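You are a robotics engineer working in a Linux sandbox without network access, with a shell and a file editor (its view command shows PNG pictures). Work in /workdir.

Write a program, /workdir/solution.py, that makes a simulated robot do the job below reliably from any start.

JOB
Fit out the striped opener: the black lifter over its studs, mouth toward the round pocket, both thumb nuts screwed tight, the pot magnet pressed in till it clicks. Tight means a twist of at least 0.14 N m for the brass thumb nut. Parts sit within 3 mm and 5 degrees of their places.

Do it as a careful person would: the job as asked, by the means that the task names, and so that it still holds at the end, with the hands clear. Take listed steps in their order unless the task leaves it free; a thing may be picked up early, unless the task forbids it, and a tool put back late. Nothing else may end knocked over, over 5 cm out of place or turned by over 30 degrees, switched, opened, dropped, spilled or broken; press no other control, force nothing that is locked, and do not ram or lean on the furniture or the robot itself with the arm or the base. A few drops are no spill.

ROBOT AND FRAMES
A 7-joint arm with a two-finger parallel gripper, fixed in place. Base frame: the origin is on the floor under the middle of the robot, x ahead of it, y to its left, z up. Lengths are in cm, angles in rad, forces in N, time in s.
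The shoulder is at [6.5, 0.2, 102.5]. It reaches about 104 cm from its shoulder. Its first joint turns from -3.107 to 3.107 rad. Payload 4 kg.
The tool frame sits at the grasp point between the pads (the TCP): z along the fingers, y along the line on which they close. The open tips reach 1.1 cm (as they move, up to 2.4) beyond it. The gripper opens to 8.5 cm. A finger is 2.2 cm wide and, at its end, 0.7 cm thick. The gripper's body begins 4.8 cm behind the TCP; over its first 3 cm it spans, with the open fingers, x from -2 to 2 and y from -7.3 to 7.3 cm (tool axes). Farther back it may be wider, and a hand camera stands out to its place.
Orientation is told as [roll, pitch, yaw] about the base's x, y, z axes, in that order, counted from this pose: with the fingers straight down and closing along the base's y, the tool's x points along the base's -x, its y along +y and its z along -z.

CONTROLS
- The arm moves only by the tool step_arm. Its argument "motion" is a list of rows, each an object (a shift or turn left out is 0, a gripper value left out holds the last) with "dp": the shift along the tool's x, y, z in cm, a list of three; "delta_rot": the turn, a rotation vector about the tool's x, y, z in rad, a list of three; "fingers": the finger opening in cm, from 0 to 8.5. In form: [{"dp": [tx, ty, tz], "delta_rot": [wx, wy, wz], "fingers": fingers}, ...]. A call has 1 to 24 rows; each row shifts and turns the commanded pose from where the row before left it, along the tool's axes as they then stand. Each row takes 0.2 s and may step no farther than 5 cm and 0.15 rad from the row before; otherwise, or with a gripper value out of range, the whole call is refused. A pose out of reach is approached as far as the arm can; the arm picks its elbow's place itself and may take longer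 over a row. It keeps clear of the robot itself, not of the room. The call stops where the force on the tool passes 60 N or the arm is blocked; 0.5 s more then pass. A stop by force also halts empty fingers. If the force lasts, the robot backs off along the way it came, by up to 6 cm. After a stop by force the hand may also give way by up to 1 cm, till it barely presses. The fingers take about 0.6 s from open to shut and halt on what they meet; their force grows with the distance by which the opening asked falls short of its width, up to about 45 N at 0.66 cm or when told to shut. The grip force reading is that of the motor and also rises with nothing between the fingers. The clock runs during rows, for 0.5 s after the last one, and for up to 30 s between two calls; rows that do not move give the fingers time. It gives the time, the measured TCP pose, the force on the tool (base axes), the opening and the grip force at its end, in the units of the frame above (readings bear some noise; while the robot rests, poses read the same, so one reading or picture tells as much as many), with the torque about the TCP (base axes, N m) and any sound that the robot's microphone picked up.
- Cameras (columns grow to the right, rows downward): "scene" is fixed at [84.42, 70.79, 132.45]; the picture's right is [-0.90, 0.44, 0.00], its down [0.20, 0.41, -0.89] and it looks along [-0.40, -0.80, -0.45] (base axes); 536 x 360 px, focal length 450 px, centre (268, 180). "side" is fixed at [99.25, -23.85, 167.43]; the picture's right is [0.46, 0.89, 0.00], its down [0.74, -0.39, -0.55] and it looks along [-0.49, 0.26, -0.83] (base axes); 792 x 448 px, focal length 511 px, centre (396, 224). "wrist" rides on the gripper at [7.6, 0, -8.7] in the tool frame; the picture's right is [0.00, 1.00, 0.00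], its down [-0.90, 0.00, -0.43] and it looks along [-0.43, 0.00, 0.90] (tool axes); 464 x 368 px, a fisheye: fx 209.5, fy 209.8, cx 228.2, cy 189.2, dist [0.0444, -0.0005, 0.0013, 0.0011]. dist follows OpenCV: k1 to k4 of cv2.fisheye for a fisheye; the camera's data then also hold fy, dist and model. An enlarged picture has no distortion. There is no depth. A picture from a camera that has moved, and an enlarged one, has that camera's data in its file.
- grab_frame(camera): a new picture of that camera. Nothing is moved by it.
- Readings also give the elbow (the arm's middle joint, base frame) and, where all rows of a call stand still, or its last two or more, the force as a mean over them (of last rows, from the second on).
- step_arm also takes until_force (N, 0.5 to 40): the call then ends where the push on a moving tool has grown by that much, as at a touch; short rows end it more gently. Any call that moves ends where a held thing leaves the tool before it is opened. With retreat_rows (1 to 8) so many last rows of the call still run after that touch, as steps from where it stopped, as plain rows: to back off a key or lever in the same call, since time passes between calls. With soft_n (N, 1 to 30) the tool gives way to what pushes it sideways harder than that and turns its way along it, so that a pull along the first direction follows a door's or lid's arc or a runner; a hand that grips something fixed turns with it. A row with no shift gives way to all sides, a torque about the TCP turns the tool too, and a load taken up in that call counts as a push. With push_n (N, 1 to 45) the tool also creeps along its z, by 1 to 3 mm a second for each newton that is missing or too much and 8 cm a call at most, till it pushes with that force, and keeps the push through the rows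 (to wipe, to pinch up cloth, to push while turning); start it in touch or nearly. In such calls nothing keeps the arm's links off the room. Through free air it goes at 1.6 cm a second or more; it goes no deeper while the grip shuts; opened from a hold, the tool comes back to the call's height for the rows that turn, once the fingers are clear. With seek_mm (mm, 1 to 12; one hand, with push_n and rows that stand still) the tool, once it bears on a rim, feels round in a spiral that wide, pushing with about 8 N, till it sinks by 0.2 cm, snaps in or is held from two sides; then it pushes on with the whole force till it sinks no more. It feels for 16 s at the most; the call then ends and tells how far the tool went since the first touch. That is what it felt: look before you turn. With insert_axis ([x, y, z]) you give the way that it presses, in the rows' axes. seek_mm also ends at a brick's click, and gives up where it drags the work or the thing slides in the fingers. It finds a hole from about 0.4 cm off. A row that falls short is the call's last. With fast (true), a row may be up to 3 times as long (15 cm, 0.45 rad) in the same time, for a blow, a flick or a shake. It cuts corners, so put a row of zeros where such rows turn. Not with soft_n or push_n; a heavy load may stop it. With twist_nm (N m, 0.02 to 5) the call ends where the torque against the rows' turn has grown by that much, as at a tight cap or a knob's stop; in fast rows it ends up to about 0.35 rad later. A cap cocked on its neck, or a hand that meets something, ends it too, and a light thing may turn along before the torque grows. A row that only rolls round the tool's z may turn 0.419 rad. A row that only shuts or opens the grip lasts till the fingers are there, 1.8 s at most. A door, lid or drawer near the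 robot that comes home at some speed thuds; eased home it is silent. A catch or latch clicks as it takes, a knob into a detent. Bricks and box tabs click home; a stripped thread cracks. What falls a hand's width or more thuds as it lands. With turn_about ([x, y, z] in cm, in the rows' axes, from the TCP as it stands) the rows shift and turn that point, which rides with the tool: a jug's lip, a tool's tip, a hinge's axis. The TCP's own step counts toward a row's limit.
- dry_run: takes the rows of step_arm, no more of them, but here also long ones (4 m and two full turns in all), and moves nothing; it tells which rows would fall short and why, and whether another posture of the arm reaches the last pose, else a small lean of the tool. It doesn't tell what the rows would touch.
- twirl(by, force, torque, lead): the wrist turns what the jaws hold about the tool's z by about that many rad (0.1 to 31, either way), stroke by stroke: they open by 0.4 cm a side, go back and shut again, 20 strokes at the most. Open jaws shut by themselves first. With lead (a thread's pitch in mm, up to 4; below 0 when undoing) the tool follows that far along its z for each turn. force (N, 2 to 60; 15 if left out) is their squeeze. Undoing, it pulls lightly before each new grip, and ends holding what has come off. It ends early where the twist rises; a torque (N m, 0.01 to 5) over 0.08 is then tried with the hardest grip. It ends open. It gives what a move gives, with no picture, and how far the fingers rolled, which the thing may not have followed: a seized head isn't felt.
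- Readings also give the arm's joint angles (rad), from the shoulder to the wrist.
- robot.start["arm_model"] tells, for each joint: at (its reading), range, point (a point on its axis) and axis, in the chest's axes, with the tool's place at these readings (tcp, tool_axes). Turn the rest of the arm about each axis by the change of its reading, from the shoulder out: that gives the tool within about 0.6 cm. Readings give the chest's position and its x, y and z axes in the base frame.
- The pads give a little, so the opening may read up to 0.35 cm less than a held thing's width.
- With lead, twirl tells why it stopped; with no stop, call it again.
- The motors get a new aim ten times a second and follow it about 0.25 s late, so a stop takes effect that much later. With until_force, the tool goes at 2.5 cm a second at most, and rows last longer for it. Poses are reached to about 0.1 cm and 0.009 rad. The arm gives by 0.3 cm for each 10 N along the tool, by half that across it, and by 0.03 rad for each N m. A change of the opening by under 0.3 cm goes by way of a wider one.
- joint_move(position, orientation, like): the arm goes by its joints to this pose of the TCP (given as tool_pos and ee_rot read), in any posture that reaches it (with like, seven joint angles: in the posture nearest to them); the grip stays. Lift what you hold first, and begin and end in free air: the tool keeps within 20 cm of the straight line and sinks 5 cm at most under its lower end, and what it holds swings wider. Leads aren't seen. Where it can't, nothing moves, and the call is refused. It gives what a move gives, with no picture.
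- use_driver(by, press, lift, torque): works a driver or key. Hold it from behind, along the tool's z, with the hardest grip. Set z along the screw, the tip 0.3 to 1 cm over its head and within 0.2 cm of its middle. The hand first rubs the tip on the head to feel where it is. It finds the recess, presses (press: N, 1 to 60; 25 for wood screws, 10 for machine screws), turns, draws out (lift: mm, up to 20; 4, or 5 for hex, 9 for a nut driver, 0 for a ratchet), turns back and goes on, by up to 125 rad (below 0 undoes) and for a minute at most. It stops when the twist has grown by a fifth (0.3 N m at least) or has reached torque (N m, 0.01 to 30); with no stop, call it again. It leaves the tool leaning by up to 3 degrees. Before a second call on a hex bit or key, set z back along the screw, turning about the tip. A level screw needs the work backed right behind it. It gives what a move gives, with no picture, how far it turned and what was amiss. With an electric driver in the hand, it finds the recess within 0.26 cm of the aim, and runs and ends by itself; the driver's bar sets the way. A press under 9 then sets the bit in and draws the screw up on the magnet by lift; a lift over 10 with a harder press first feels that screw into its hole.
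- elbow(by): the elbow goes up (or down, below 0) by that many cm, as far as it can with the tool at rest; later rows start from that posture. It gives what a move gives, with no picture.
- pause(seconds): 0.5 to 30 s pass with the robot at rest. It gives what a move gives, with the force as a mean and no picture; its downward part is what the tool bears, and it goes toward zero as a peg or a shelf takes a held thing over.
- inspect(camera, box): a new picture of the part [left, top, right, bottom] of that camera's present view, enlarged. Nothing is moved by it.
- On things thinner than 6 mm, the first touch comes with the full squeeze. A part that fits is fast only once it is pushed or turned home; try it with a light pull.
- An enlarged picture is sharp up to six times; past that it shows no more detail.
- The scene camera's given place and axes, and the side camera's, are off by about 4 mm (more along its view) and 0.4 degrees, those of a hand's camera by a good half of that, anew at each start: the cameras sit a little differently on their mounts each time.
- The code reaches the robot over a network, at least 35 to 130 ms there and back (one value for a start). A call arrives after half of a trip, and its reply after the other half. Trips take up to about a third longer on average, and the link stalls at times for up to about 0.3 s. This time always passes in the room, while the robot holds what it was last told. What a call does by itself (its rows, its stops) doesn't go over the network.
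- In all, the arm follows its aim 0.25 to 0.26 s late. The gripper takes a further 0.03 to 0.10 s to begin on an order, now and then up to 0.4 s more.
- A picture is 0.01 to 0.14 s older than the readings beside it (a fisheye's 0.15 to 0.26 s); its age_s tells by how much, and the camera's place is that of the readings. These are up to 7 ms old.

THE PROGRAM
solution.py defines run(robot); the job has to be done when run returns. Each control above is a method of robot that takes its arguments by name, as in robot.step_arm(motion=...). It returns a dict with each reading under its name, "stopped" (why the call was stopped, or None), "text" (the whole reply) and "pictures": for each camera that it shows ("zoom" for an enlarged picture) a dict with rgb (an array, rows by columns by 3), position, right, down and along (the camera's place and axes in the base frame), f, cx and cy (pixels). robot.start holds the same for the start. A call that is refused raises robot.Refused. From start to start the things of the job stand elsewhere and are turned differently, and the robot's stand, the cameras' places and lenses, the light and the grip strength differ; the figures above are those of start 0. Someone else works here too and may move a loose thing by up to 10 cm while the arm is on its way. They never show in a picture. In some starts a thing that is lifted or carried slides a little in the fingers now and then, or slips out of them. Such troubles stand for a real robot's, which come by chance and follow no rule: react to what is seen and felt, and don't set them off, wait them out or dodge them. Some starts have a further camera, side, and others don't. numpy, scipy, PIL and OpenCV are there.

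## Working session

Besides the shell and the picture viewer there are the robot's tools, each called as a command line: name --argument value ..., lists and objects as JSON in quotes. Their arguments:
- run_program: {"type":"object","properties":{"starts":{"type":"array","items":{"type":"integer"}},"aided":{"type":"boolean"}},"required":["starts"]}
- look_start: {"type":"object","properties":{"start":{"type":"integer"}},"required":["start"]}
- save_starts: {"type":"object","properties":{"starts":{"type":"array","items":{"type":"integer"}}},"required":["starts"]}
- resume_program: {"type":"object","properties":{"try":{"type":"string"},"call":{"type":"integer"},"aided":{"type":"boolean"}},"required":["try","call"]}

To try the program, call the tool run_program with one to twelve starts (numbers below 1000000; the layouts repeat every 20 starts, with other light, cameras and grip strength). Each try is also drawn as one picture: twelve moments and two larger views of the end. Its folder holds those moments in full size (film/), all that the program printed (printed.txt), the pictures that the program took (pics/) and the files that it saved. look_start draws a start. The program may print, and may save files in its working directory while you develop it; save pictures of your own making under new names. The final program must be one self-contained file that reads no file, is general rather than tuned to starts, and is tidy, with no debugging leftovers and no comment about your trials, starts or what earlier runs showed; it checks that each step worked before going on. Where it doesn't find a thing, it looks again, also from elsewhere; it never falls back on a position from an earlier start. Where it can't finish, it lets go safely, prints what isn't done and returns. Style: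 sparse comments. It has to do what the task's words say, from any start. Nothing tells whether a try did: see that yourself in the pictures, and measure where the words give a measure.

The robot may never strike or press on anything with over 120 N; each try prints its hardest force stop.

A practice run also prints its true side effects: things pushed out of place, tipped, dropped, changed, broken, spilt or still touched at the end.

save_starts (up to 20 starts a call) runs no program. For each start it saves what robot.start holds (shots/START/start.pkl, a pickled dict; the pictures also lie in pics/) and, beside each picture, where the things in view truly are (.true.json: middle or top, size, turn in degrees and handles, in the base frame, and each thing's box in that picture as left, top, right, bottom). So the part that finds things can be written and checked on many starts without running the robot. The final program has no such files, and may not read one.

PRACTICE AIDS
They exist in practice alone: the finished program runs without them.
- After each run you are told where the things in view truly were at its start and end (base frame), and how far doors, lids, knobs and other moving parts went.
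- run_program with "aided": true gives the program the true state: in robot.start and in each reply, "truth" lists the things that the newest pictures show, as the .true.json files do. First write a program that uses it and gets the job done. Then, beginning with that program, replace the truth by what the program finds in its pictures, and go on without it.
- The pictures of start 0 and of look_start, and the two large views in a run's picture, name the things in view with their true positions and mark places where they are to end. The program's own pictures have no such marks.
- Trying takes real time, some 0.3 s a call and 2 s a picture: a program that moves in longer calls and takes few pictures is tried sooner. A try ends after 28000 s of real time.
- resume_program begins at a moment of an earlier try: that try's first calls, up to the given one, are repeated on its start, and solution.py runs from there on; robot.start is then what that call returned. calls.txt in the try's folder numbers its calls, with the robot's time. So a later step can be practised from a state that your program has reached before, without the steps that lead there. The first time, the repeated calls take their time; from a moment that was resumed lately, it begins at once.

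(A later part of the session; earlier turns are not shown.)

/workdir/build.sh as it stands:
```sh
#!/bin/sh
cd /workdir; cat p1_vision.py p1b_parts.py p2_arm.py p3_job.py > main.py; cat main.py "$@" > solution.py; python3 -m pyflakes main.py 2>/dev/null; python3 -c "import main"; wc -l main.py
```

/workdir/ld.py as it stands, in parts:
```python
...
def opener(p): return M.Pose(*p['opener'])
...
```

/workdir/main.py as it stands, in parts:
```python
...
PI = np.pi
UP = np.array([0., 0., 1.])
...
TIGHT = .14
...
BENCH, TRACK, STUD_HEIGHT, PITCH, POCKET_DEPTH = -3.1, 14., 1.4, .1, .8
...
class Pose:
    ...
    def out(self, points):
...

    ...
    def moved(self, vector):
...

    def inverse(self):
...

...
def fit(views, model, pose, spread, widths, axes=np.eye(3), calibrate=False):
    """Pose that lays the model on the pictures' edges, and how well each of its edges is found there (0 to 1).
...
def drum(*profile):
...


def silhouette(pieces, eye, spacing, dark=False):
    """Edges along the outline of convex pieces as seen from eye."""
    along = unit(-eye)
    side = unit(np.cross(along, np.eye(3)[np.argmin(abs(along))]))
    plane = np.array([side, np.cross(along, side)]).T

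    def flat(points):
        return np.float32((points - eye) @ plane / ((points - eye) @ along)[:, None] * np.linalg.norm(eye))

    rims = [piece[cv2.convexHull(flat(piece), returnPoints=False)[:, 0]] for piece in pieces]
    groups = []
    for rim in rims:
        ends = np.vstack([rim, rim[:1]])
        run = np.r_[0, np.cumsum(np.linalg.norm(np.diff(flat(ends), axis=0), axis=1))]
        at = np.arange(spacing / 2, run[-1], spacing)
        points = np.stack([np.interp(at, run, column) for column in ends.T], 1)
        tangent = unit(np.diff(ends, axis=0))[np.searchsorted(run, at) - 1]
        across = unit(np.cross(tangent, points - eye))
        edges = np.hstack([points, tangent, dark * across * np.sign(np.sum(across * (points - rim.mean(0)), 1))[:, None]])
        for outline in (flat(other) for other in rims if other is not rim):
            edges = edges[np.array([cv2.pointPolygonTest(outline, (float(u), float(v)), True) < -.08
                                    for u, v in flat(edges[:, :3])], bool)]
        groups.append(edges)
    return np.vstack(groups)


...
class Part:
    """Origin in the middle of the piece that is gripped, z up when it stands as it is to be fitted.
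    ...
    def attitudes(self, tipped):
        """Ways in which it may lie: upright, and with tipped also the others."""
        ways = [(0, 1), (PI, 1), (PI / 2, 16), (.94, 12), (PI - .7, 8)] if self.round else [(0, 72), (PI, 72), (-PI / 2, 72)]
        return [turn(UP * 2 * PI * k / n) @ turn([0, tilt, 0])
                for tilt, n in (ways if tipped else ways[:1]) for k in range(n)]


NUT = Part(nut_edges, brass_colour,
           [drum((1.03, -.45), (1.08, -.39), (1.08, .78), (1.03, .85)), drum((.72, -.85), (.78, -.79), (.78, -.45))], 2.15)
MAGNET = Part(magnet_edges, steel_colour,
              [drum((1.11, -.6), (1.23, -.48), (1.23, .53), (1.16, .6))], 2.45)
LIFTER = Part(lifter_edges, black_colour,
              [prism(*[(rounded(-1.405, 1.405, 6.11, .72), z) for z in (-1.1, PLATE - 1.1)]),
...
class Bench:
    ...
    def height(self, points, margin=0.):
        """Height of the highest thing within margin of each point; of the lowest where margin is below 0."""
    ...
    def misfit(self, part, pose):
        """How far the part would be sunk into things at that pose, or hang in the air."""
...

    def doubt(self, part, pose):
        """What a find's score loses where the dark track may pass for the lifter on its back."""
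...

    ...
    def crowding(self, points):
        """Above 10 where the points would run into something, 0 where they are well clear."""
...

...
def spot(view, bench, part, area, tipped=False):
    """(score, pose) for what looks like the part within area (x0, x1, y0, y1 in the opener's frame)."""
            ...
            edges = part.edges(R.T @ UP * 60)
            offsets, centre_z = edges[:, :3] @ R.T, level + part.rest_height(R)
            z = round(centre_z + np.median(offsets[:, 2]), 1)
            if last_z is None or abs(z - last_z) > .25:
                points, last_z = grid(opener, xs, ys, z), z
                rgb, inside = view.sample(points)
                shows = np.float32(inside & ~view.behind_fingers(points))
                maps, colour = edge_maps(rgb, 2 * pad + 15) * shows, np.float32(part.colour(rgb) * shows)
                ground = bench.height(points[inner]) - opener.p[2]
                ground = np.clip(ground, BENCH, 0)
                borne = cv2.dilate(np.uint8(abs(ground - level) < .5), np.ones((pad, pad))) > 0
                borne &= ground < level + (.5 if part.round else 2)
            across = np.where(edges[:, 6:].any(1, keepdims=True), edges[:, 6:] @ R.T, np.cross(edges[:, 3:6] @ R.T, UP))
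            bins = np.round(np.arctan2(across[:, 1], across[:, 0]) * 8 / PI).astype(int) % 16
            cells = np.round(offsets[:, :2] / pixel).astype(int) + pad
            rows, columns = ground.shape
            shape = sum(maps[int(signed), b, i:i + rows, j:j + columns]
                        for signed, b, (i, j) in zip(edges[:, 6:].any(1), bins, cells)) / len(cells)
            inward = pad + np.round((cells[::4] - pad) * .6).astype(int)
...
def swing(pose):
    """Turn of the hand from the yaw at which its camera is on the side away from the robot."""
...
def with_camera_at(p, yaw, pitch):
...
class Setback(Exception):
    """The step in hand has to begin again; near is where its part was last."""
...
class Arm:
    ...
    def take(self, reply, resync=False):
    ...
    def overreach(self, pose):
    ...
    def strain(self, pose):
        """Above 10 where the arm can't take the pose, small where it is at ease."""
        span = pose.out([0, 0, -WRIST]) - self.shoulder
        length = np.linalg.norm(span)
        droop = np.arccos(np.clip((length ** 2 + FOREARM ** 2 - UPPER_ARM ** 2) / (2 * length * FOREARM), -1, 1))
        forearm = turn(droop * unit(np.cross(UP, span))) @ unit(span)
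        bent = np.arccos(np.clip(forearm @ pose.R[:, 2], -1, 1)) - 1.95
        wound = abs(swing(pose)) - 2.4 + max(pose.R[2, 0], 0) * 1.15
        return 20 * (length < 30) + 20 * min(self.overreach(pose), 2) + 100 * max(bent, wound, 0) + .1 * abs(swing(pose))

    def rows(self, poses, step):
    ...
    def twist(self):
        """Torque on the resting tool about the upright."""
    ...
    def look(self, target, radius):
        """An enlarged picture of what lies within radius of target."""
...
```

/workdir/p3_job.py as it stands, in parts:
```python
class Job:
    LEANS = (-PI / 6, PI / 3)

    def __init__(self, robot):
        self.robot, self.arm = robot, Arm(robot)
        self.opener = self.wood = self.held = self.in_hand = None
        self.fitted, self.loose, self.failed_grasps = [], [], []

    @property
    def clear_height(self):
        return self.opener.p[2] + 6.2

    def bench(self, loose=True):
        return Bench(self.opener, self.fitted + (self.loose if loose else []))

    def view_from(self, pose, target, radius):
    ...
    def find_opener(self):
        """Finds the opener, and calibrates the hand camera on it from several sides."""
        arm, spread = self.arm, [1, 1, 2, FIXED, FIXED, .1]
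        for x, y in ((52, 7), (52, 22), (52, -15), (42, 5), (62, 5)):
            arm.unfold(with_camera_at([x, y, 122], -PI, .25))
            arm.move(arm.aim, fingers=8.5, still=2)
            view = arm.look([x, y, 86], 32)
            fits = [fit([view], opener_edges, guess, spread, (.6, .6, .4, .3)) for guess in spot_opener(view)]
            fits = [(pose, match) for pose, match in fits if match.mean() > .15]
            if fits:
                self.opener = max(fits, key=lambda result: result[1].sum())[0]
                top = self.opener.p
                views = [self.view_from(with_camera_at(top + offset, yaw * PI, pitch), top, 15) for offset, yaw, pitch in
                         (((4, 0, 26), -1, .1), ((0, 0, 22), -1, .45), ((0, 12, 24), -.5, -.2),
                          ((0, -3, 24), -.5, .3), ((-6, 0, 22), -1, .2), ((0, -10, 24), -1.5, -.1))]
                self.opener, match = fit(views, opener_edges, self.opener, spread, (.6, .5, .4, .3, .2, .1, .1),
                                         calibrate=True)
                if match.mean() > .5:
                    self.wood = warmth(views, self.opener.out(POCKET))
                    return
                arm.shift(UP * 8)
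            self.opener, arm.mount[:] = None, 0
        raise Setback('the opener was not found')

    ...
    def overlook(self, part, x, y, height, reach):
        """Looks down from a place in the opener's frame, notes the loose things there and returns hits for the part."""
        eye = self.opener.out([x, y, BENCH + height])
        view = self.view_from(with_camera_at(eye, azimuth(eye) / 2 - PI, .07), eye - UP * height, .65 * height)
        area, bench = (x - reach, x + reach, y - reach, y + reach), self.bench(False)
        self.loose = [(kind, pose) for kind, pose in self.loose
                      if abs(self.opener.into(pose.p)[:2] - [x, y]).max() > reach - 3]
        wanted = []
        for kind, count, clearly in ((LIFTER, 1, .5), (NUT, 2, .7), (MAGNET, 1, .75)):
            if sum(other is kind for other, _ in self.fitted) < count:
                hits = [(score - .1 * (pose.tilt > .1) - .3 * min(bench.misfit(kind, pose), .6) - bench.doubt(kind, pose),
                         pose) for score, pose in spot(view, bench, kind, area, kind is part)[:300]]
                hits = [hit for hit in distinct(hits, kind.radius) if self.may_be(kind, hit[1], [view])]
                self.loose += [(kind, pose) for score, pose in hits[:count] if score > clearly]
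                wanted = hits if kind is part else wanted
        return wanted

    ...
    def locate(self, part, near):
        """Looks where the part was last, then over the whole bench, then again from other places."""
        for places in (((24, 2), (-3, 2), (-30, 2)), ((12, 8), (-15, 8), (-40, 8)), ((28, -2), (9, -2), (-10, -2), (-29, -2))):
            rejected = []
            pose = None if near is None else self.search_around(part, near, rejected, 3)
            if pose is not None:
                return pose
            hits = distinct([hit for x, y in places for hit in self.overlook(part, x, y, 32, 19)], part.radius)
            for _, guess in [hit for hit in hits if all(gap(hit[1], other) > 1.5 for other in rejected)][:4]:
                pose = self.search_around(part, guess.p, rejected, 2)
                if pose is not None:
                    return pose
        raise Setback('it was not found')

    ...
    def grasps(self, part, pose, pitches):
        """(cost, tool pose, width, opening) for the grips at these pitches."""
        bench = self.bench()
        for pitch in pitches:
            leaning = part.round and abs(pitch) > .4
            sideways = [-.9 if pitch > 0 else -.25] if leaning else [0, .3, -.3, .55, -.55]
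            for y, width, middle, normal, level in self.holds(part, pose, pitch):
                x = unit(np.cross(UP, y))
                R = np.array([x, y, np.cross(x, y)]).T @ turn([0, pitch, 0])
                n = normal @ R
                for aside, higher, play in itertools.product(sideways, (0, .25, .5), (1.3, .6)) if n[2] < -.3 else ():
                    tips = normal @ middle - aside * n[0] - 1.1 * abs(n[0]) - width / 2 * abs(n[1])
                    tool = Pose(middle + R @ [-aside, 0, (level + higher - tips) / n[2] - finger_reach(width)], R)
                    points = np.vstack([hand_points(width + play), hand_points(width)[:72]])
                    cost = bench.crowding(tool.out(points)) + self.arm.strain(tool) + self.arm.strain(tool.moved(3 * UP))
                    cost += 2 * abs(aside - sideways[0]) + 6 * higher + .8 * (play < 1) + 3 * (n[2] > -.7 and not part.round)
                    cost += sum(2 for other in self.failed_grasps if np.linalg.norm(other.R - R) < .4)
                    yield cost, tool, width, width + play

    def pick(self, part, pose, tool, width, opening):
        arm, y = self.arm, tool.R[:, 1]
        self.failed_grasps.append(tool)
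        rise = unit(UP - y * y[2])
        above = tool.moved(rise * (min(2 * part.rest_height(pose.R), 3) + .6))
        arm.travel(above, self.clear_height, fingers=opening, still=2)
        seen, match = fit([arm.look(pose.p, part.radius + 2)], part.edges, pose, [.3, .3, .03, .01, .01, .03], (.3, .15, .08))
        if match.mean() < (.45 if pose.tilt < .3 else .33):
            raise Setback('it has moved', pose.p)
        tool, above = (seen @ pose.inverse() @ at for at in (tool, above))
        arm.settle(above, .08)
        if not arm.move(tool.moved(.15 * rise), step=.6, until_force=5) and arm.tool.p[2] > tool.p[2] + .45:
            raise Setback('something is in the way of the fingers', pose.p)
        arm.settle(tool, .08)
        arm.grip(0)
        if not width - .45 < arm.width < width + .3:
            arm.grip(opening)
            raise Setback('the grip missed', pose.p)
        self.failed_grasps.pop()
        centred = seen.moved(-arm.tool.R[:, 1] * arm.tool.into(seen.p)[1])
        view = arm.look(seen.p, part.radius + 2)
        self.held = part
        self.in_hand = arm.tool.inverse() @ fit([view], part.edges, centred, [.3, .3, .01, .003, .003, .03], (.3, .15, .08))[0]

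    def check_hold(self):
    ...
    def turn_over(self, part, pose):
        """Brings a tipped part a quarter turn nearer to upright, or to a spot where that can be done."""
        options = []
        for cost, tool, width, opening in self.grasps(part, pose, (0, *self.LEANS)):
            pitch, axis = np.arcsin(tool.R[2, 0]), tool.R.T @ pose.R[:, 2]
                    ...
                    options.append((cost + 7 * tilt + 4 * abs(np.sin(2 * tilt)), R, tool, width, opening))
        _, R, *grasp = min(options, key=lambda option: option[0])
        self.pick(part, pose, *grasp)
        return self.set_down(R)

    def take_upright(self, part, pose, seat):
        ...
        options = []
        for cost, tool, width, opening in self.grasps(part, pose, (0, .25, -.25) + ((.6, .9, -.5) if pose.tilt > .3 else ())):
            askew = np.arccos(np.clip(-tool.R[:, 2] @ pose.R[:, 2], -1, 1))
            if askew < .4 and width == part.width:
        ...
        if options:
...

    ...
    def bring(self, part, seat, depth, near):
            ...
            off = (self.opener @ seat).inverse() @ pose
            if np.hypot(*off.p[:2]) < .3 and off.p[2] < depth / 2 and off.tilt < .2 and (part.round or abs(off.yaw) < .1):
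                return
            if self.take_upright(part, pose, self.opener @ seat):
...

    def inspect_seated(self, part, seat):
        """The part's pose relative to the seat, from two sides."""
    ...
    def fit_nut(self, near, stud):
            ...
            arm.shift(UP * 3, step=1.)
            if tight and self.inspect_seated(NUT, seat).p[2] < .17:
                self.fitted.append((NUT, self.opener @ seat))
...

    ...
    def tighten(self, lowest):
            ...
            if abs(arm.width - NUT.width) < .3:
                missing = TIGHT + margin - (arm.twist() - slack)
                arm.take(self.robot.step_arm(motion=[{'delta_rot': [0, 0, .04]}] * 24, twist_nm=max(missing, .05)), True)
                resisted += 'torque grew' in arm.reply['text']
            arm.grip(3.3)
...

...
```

```bash
cd /workdir; awk '$1>=294 && $1<=317' runs/025_start66/log.txt | sed 's/ T \[[^]]*\]//; s/lifter\[[^]]*\] y-*[0-9]* t[0-9]*//; s/magnet\[.*//; s/ j \[[^]]*\]//' | cut -c1-160 | tail -12; echo; awk '$1>=580 && $1<=800' runs/025_start66/log.txt | grep -B2 -A1 "w 0.0\|> pick" | grep "> pick\|w 0.0\|< fit \[" | sed 's/ T \[[^]]*\]//;s/ j \[[^]]*\]//' | cut -c1-160
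```

```text
 304.8       pic V52  mb nut[61.7, 29.2, 83.8] y156 t180 mb nut[49.2, 8.5, 83.8] y-111 t0 
 304.8       < fit [V52] nut_edges [<[61.57, 29.21, 83.94] y179.9 t177.4>, m0.83/105]
 305.8       . [62.6, 28.03, 88.37] [0.019, -0.52, 2.257] F [0.8, 0.6, 0.1] w 3.430 
 306.6       . [62.6, 28.17, 88.23] [0.016, -0.529, 2.265] F [-1.1, 0.6, 0.9] w 3.430 
 308.0       . [62.59, 27.94, 86.13] [0.016, -0.527, 2.266] F [0.0, -0.6, 0.4] w 3.430 
 308.9       . [62.57, 28.01, 85.96] [0.016, -0.527, 2.266] F [0.5, 0.3, 0.2] w 3.430 
 309.7       . [62.46, 28.04, 85.82] [0.018, -0.527, 2.256] F [0.0, 0.4, 0.2] w 3.430 
 310.5       . [62.59, 28.0, 85.87] [0.016, -0.527, 2.256] F [0.6, 0.1, 0.1] w 3.480 
 311.2       . [62.57, 28.18, 85.91] [0.014, -0.519, 2.267] F [0.1, 0.0, -0.5] w 3.440 
 312.0       . [62.5, 28.11, 86.0] [0.016, -0.527, 2.265] F [0.0, -0.7, 0.5] w 3.440 
 313.1       . [62.59, 28.1, 86.31] [0.016, -0.527, 2.264] F [1.0, -0.2, 5.1] w 0.000 
 314.7       . [62.57, 28.09, 86.29] [0.017, -0.527, 2.264] F [0.4, 0.1, 0.2] w 3.480 

 580.1     > pick  thumb nut <[48.86, 5.88, 83.94] y-81.4 t178.2> <[47.58, 7.04, 86.43] y141.0 t150.0> 2.150 2.750
 600.0       . [47.61, 7.1, 86.55] [-0.033, -0.529, -0.679] F [1.2, 1.0, 1.9] w 0.000 
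 623.2     > pick  thumb nut <[49.09, 5.2, 83.92] y92.6 t177.0> <[47.82, 6.39, 86.42] y141.3 t149.9> 2.150 2.750
 644.3       . [47.9, 6.4, 86.65] [-0.042, -0.527, -0.679] F [-1.1, 0.8, 3.2] w 0.000 
 667.5     > pick  thumb nut <[49.33, 4.91, 83.91] y98.0 t178.0> <[48.78, 4.98, 85.95] y0.0 t178.0> 2.150 3.450
 713.4     > pick  thumb nut <[52.4, -13.5, 83.9] y90.3 t178.6> <[53.83, -13.71, 85.9] y-10.7 t150.0> 2.150 3.450
 763.9     > pick  thumb nut <[52.3, -16.45, 84.15] y-10.3 t89.8> <[52.91, -15.3, 85.91] y62.1 t150.0> 2.150 3.450
```

```bash
cd /workdir; n=$(grep -n "> inspect_seated  thumb" runs/025_start54/log.txt | head -1 | cut -d: -f1); sed -n "$((n-22)),$((n+30))p" runs/025_start54/log.txt | sed 's/ T \[[^]]*\]//; s/lifter\[[^]]*\] y-*[0-9]* t[0-9]*//; s/magnet\[.*//; s/ j \[[^]]*\]//' | cut -c1-150 | grep -v "^ *[0-9.]* \. "
```

```text
 480.5     . [55.84, 6.46, 89.34] [-0.25, 0.246, -2.473] F [-0.4, 0.5, 0.5] w 3.410 
 481.5     . [55.85, 6.46, 89.32] [-0.25, 0.246, -2.473] F [-0.6, -0.2, -0.5] w 2.100 
 481.5     pic V78  mb nut[56.3, 7.6, 87.1] y53 t15 mb nut[63.1, 10.2, 87.6] y97 t90 
 481.5     < fit [V78] nut_edges [<[56.42, 7.61, 87.06] y-89.2 t16.5>, m0.56/73]
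 481.5   < pick None
 481.5   > insert  <[3.55, 4.91, 1.85] y0.0 t0.0> 0.450
 484.8     . [61.8, 9.61, 92.48] [-0.008, 0.096, -2.994] F [-0.6, 0.7, -0.3] w 2.100 
 484.8     pic V79  mb nut[62.5, 9.8, 90.0] y23 t0 mb nut[63.1, 10.2, 87.6] y97 t90 
 484.8     < fit [V79] site_edges [<[59.66, 13.51, 86.14] y-90.1 t0.0>, m0.73/101]
 484.8       pic V80  mb nut[62.5, 9.8, 90.0] y23 t0 mb nut[63.1, 10.2, 87.6] y97 t90 
 484.8     < look_at_held 0.755 [0.63, 0.04, 2.53] pitch 5.177
 487.1     . [63.76, 9.88, 92.07] [-0.01, 0.098, -2.994] F [-1.1, -0.3, 3.7] w 2.100 
 487.1       pic V81  mb nut[64.4, 10.0, 89.5] y23 t0 mb nut[63.1, 10.2, 87.6] y97 t92 
 487.1     < look_at_held 0.862 [0.61, 0.07, 2.53] pitch 5.185
 488.3     . [63.93, 10.1, 91.93] [-0.014, 0.11, -2.992] F [0.1, 1.2, 12.4] w 2.100 
 489.3     . [64.04, 10.02, 91.7] [-0.004, 0.105, -2.992] F [3.5, 1.2, 14.4] w 2.100 
 490.0     . [63.92, 9.92, 91.45] [-0.002, 0.103, -2.992] F [5.1, 2.4, 13.4] w 2.100 
 490.8     . [63.73, 9.92, 91.24] [-0.003, 0.087, -2.985] F [3.9, 3.7, 13.1] w 2.100 
 491.6     . [63.72, 9.91, 91.18] [-0.003, 0.087, -2.985] F [4.1, 2.7, 12.6] w 2.100 
 493.5     . [63.85, 9.88, 90.63] [-0.004, 0.093, -2.985] F [6.4, 2.4, 17.0] w 2.100 
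 495.0     . [63.85, 9.88, 90.63] [-0.004, 0.093, -2.985] F [-0.4, 0.3, 0.6] w 3.340 
 495.0   < insert None
 495.0   > inspect_seated  thumb nut <[3.55, 4.91, 1.85] y0.0 t0.0>
 497.7     . [63.99, 9.72, 91.8] [-0.019, -0.023, -2.196] F [0.8, -0.3, 1.1] w 8.530 
 497.7     pic V82  mb nut[64.3, 10.0, 88.6] y32 t52 mb nut[62.4, 9.9, 87.6] y97 t90 
 501.8     . [64.61, 9.93, 93.3] [0.017, -0.014, 2.491] F [0.0, 1.2, 0.5] w 8.530 
 501.8     pic V83  mb nut[64.3, 10.0, 88.6] y32 t52 mb nut[62.4, 9.9, 87.6] y97 t90 
 501.8     < fit [V82, V83] opener_edges [<[59.63, 13.53, 86.14] y-90.2 t0.0>, m0.62/179]
 501.8     < fit [V82, V83] nut_edges [<[64.41, 9.92, 88.45] y-85.4 t48.5>, m0.73/160]
 501.8     < fit [V82, V83] nut_edges [<[64.62, 10.03, 88.55] y-86.1 t8.1>, m0.38/151]
 501.8     < fit [V82, V83] nut_edges [<[64.58, 10.01, 88.44] y-91.9 t19.8>, m0.44/150]
 501.8   < inspect_seated <[0.04, -0.11, 0.46] y4.9 t48.5>
 506.2 > fit_nut  [64.52, 9.96, 87.99] [3.55, 4.91, 0.0]
 506.2   > locate  thumb nut [64.52, 9.96, 87.99]
 507.5       . [57.48, 9.45, 99.65] [-0.005, 0.073, -3.06] F [0.4, 0.1, -0.1] w 8.530 
 507.5       pic V84  mb nut[64.3, 10.0, 88.6] y32 t52 mb nut[62.4, 9.9, 87.6] y97 t90 
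 507.5     < overlook [[0.593, <[62.32, 9.66, 87.22] y60.3 t90.0>], [0.576, <[63.82, 9.66, 87.22] y60.3 t90.0>], [0.484, <[65.02, 10.25, 87.22] y60.3 
 507.5     > measure  thumb nut <[62.32, 9.66, 87.22] y60.3 t90.0>
 507.5       pic V85  mb nut[64.3, 10.0, 88.6] y32 t52 mb nut[62.4, 9.9, 87.6] y97 t90 
 511.3       . [65.6, 10.24, 92.65] [-0.001, 0.006, -2.985] F [0.2, 1.1, 0.2] w 8.530 
 511.3       pic V86  mb nut[64.3, 10.0, 88.6] y32 t52 mb nut[62.4, 9.9, 87.6] y97 t90 
 511.3       < best_fit [<[62.44, 9.88, 87.54] y178.1 t174.5>, 0.501]
 515.0       . [62.67, 12.84, 92.26] [0.007, 0.005, -1.683] F [-0.4, 0.4, 0.2] w 8.530 
 515.0       pic V87  mb nut[64.3, 10.0, 88.6] y32 t52 mb nut[62.4, 9.9, 87.6] y97 t90 
 520.4       . [63.7, 7.18, 92.22] [-0.009, 0.0, 2.002] F [-0.9, 0.4, -1.2] w 8.530 
 520.4       pic V88  mb nut[64.3, 10.0, 88.6] y32 t52 mb nut[62.4, 9.9, 87.6] y97 t90 
 520.4       < best_fit [<[62.46, 9.88, 87.5] y105.1 t91.1>, 0.665]
 520.4     < measure <[62.46, 9.88, 87.5] y105.1 t91.1>
 520.4   < locate <[62.46, 9.88, 87.5] y105.1 t91.1>
 520.4   > turn_over  thumb nut <[62.46, 9.88, 87.5] y105.1 t91.1>
```

```bash
cd /workdir; python3 - <<'E'
s=open('p3_job.py').read()
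old=s[s.index("            leaning = part.round and abs(pitch) > .4\n"):s.index("            for y, width, middle, normal, level in")]
new='''            sideways, raised = (0, .3, -.3, .55, -.55), (0, .25, .5)
            if part.round and pitch > .4:
                sideways = (-.9,)
            elif part.round and pitch < -.4:
                sideways, raised = ((.1,), (0,)) if pose.tilt > 2.7 else ((-.25,), raised)
'''
s=s.replace(old,new).replace("itertools.product(sideways, (0, .25, .5), (1.3, .6))","itertools.product(sideways, raised, (1.3, .6))")
open('p3_job.py','w').write(s)
E
./build.sh; awk 'length>120{print FILENAME":"FNR": "length}' p1_vision.py p1b_parts.py p2_arm.py p3_job.py; python3 - <<'E'
import ast,re
s=open('/workdir/main.py').read()
t=ast.parse(s)
names=[n.name for n in ast.walk(t) if isinstance(n,(ast.FunctionDef,ast.ClassDef))]+[x.id for n in t.body if isinstance(n,ast.Assign) for tt in n.targets for x in ast.walk(tt) if isinstance(x,ast.Name)]
print([n for n in names if len(re.findall(r'\b'+n+r'\b',s))<2])
E
```

```text
1189 main.py
p1b_parts.py:36: 122
p1b_parts.py:132: 125
p1b_parts.py:138: 123
p2_arm.py:96: 121
p3_job.py:36: 121
p3_job.py:66: 122
p3_job.py:116: 127
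p3_job.py:162: 121
p3_job.py:163: 125
p3_job.py:173: 126
p3_job.py:189: 127
p3_job.py:270: 126
p3_job.py:323: 122
p3_job.py:392: 121
['__matmul__']
```

```bash
cd /workdir; grep -h -B1 "< fit_nut" runs/017_*/log.txt | grep inspect_seated | sed 's/.*<\[//; s/\].*//' | tr '\n' ';'; echo; grep -h -B1 "< fit_magnet" runs/017_*/log.txt runs/025_*/log.txt| grep inspect_seated | sed 's/.*<\[//; s/\].*//' | tr '\n' ';'; echo;  grep -h -B1 "< fit_lifter" runs/017_*/log.txt runs/025_*/log.txt | grep inspect_seated | sed 's/.*<\[//; s/>//' | tr '\n' ';'; echo; python3 summ.py 017
```

```text
0.04, 0.02, 0.06;-0.01, 0.01, 0.03;0.02, 0.02, 0.06;-0.0, 0.0, 0.01;0.01, 0.01, 0.0;0.0, 0.0, -0.0;0.04, 0.03, 0.09;0.02, 0.03, 0.08;-0.01, 0.02, 0.04;0.0, 0.01, -0.03;0.05, -0.0, -0.01;0.01, 0.02, 0.07;0.03, 0.0, 0.01;0.0, 0.02, 0.05;0.02, 0.02, 0.05;0.02, 0.0, -0.0;0.0, -0.0, 0.02;-0.03, -0.0, 0.0;0.04, 0.01, 0.03;0.01, 0.01, 0.02;0.01, -0.0, 0.01;0.0, -0.0, -0.0;0.02, 0.01, 0.02;-0.0, -0.01, -0.01;
0.04, 0.03, 0.08;-0.11, 0.01, 0.01;-0.13, -0.01, -0.03;-0.09, 0.01, 0.07;-0.13, -0.02, -0.06;-0.1, 0.02, 0.05;-0.11, -0.0, 0.02;0.11, -0.01, -0.03;0.06, -0.09, -0.05;-0.11, 0.01, 0.04;-0.12, -0.01, -0.06;-0.09, -0.01, 0.01;-0.11, 0.0, 0.02;0.05, -0.07, -0.07;-0.12, 0.0, -0.04;0.05, 0.02, 0.06;
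0.12, 0.06, 0.03] y0.1 t0.9;0.0, -0.05, 0.04] y-0.0 t0.7;0.09, 0.0, 0.01] y-0.2 t0.6;-0.01, 0.08, 0.13] y0.2 t0.7;0.02, 0.05, -0.01] y-0.1 t0.4;0.0, -0.03, 0.08] y-0.1 t0.9;-0.03, -0.03, 0.06] y0.1 t0.4;0.01, -0.05, 0.0] y0.0 t0.6;-0.04, 0.03, -0.01] y-0.5 t0.2;0.08, 0.05, 0.03] y-0.3 t0.3;0.1, -0.06, -0.0] y-0.0 t0.8;0.08, 0.03, 0.02] y-0.2 t0.2;0.03, 0.01, -0.02] y0.2 t0.1;-0.03, 0.02, 0.07] y-0.2 t0.7;0.14, 0.03, -0.11] y-0.0 t1.2;-0.01, -0.05, -0.01] y0.0 t0.0;0.08, 0.03, 0.05] y0.0 t0.4;0.04, -0.04, 0.03] y-0.3 t0.2;
017_start22 806.5 F5 reach 0 ins1 ins1 T:**T/38s ins1 T:**T/30s ins2
017_start23 919.1 F4 reach 0 ins1 ins1 T:**T/37s flip ins1 T:**T/29s ins1
017_start24 767.6 F4 reach 0 ins1 ins1 T:**T/31s ins1 T:**T/33s ins2
017_start25 801.0 F3 reach 0 ins1 ins1 T:**T/32s ins1 T:**T/30s ins1
017_start26 764.3 F4 reach 0 ins1 ins1 T:**T/31s ins1 T:**T/33s ins1
017_start27 740.0 F4 reach 0 ins1 ins1 T:**T/30s ins1 T:**T/32s ins1
017_start28 770.5 F5 reach 0 ins1 ins1 T:**T/31s ins1 T:**T/32s ins1
017_start30 798.5 F5 reach 0 ins1 ins2 T:**T/36s ins1 T:**T/31s ins2
017_start31 775.3 F3 reach 0 ins1 ins1 T:**T/59s ins1 T:**T/49s ins1
017_start32 795.9 F4 reach 0 ins1 ins1 T:**T/35s ins1 T:**T/37s ins1
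017_start34 705.7 F5 reach 0 ins1 ins1 T:**T/28s ins1 T:**T/30s ins1
017_start35 871.7 F4 reach 0 ins1 ins1 T:**T/83s ins1 T:**T/57s ins1
```

```bash
cd /workdir; python3 - <<'E'
def sub(f,*pairs):
    s=open(f).read()
    for a,b in pairs:
        assert s.count(a)==1,(f,a,s.count(a))
        s=s.replace(a,b)
    open(f,'w').write(s)
sub('p1b_parts.py',
("""        edges = np.hstack([points, tangent, dark * across * np.sign(np.sum(across * (points - rim.mean(0)), 1))[:, None]])
""","""        outward = across * np.sign(np.sum(across * (points - rim.mean(0)), 1))[:, None]
        edges = np.hstack([points, tangent, dark * outward])
"""),
("""        ways = [(0, 1), (PI, 1), (PI / 2, 16), (.94, 12), (PI - .7, 8)] if self.round else [(0, 72), (PI, 72), (-PI / 2, 72)]
""","""        ways = ([(0, 1), (PI, 1), (PI / 2, 16), (.94, 12), (PI - .7, 8)] if self.round else
                [(0, 72), (PI, 72), (-PI / 2, 72)])
"""),
("""           [drum((1.03, -.45), (1.08, -.39), (1.08, .78), (1.03, .85)), drum((.72, -.85), (.78, -.79), (.78, -.45))], 2.15)
MAGNET = Part(magnet_edges, steel_colour,
              [drum((1.11, -.6), (1.23, -.48), (1.23, .53), (1.16, .6))], 2.45)
""","""           [drum((1.03, -.45), (1.08, -.39), (1.08, .78), (1.03, .85)),
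            drum((.72, -.85), (.78, -.79), (.78, -.45))], 2.15)
MAGNET = Part(magnet_edges, steel_colour, [drum((1.11, -.6), (1.23, -.48), (1.23, .53), (1.16, .6))], 2.45)
"""),
("""                ground = bench.height(points[inner]) - opener.p[2]
                ground = np.clip(ground, BENCH, 0)
""","""                ground = np.clip(bench.height(points[inner]) - opener.p[2], BENCH, 0)
"""))
sub('p2_arm.py',
("""        return 20 * (length < 30) + 20 * min(self.overreach(pose), 2) + 100 * max(bent, wound, 0) + .1 * abs(swing(pose))
""","""        reach = (length < 30) + min(self.overreach(pose), 2)
        return 20 * reach + 100 * max(bent, wound, 0) + .1 * abs(swing(pose))
"""))
sub('p3_job.py',
("""                views = [self.view_from(with_camera_at(top + offset, yaw * PI, pitch), top, 15) for offset, yaw, pitch in
                         (((4, 0, 26), -1, .1), ((0, 0, 22), -1, .45), ((0, 12, 24), -.5, -.2),
                          ((0, -3, 24), -.5, .3), ((-6, 0, 22), -1, .2), ((0, -10, 24), -1.5, -.1))]
""","""                views = [self.view_from(with_camera_at(top + offset, yaw * PI, pitch), top, 15)
                         for offset, yaw, pitch in self.SIDES]
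"""),
("""    LEANS = (-PI / 6, PI / 3)
""","""    LEANS = (-PI / 6, PI / 3)
    # Camera offset from the opener, yaw in half turns, pitch.
    SIDES = (((4, 0, 26), -1, .1), ((0, 0, 22), -1, .45), ((0, 12, 24), -.5, -.2),
             ((0, -3, 24), -.5, .3), ((-6, 0, 22), -1, .2), ((0, -10, 24), -1.5, -.1))
    # Places in the opener's frame from which the whole bench is seen.
    SWEEPS = (((24, 2), (-3, 2), (-30, 2)), ((12, 8), (-15, 8), (-40, 8)), ((28, -2), (9, -2), (-10, -2), (-29, -2)))
"""),
("""        for places in (((24, 2), (-3, 2), (-30, 2)), ((12, 8), (-15, 8), (-40, 8)), ((28, -2), (9, -2), (-10, -2), (-29, -2))):
""","""        for places in self.SWEEPS:
"""),
("""                hits = [(score - .1 * (pose.tilt > .1) - .3 * min(bench.misfit(kind, pose), .6) - bench.doubt(kind, pose),
                         pose) for score, pose in spot(view, bench, kind, area, kind is part)[:300]]
""","""                hits = [(score - bench.doubt(kind, pose) - .1 * (pose.tilt > .1)
                         - .3 * min(bench.misfit(kind, pose), .6), pose)
                        for score, pose in spot(view, bench, kind, area, kind is part)[:300]]
"""),
("""                    cost = bench.crowding(tool.out(points)) + self.arm.strain(tool) + self.arm.strain(tool.moved(3 * UP))
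                    cost += 2 * abs(aside - sideways[0]) + 6 * higher + .8 * (play < 1) + 3 * (n[2] > -.7 and not part.round)
""","""                    cost = bench.crowding(tool.out(points)) + sum(self.arm.strain(tool.moved(UP * z)) for z in (0, 3))
                    cost += 2 * abs(aside - sideways[0]) + 6 * higher + .8 * (play < 1)
                    cost += 3 * (n[2] > -.7 and not part.round)
"""),
("""        seen, match = fit([arm.look(pose.p, part.radius + 2)], part.edges, pose, [.3, .3, .03, .01, .01, .03], (.3, .15, .08))
""","""        view = arm.look(pose.p, part.radius + 2)
        seen, match = fit([view], part.edges, pose, [.3, .3, .03, .01, .01, .03], (.3, .15, .08))
"""),
("""        self.held = part
        self.in_hand = arm.tool.inverse() @ fit([view], part.edges, centred, [.3, .3, .01, .003, .003, .03], (.3, .15, .08))[0]
""","""        gripped, _ = fit([view], part.edges, centred, [.3, .3, .01, .003, .003, .03], (.3, .15, .08))
        self.held, self.in_hand = part, arm.tool.inverse() @ gripped
"""),
("""        for cost, tool, width, opening in self.grasps(part, pose, (0, .25, -.25) + ((.6, .9, -.5) if pose.tilt > .3 else ())):
""","""        pitches = (0, .25, -.25, .6, .9, -.5) if pose.tilt > .3 else (0, .25, -.25)
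        for cost, tool, width, opening in self.grasps(part, pose, pitches):
"""),
("""            if np.hypot(*off.p[:2]) < .3 and off.p[2] < depth / 2 and off.tilt < .2 and (part.round or abs(off.yaw) < .1):
""","""            aligned = off.tilt < .2 and (part.round or abs(off.yaw) < .1)
            if aligned and np.hypot(*off.p[:2]) < .3 and off.p[2] < depth / 2:
"""),
("""                missing = TIGHT + margin - (arm.twist() - slack)
                arm.take(self.robot.step_arm(motion=[{'delta_rot': [0, 0, .04]}] * 24, twist_nm=max(missing, .05)), True)
""","""                missing = max(TIGHT + margin - (arm.twist() - slack), .05)
                arm.take(self.robot.step_arm(motion=[{'delta_rot': [0, 0, .04]}] * 24, twist_nm=missing), True)
"""),
("if tight and self.inspect_seated(NUT, seat).p[2] < .17:","if tight and -.25 < self.inspect_seated(NUT, seat).p[2] < .17:"),
("""        _, R, *grasp = min(options, key=lambda option: option[0])
""","""        if not options:
            raise Setback('there is no grip on it as it lies')
        _, R, *grasp = min(options, key=lambda option: option[0])
"""))
E
./build.sh; awk 'length>120{print FILENAME":"FNR": "length}' main.py; cmp main.py solution.py && cp main.py main_026.py
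```

```text
1202 main.py
```

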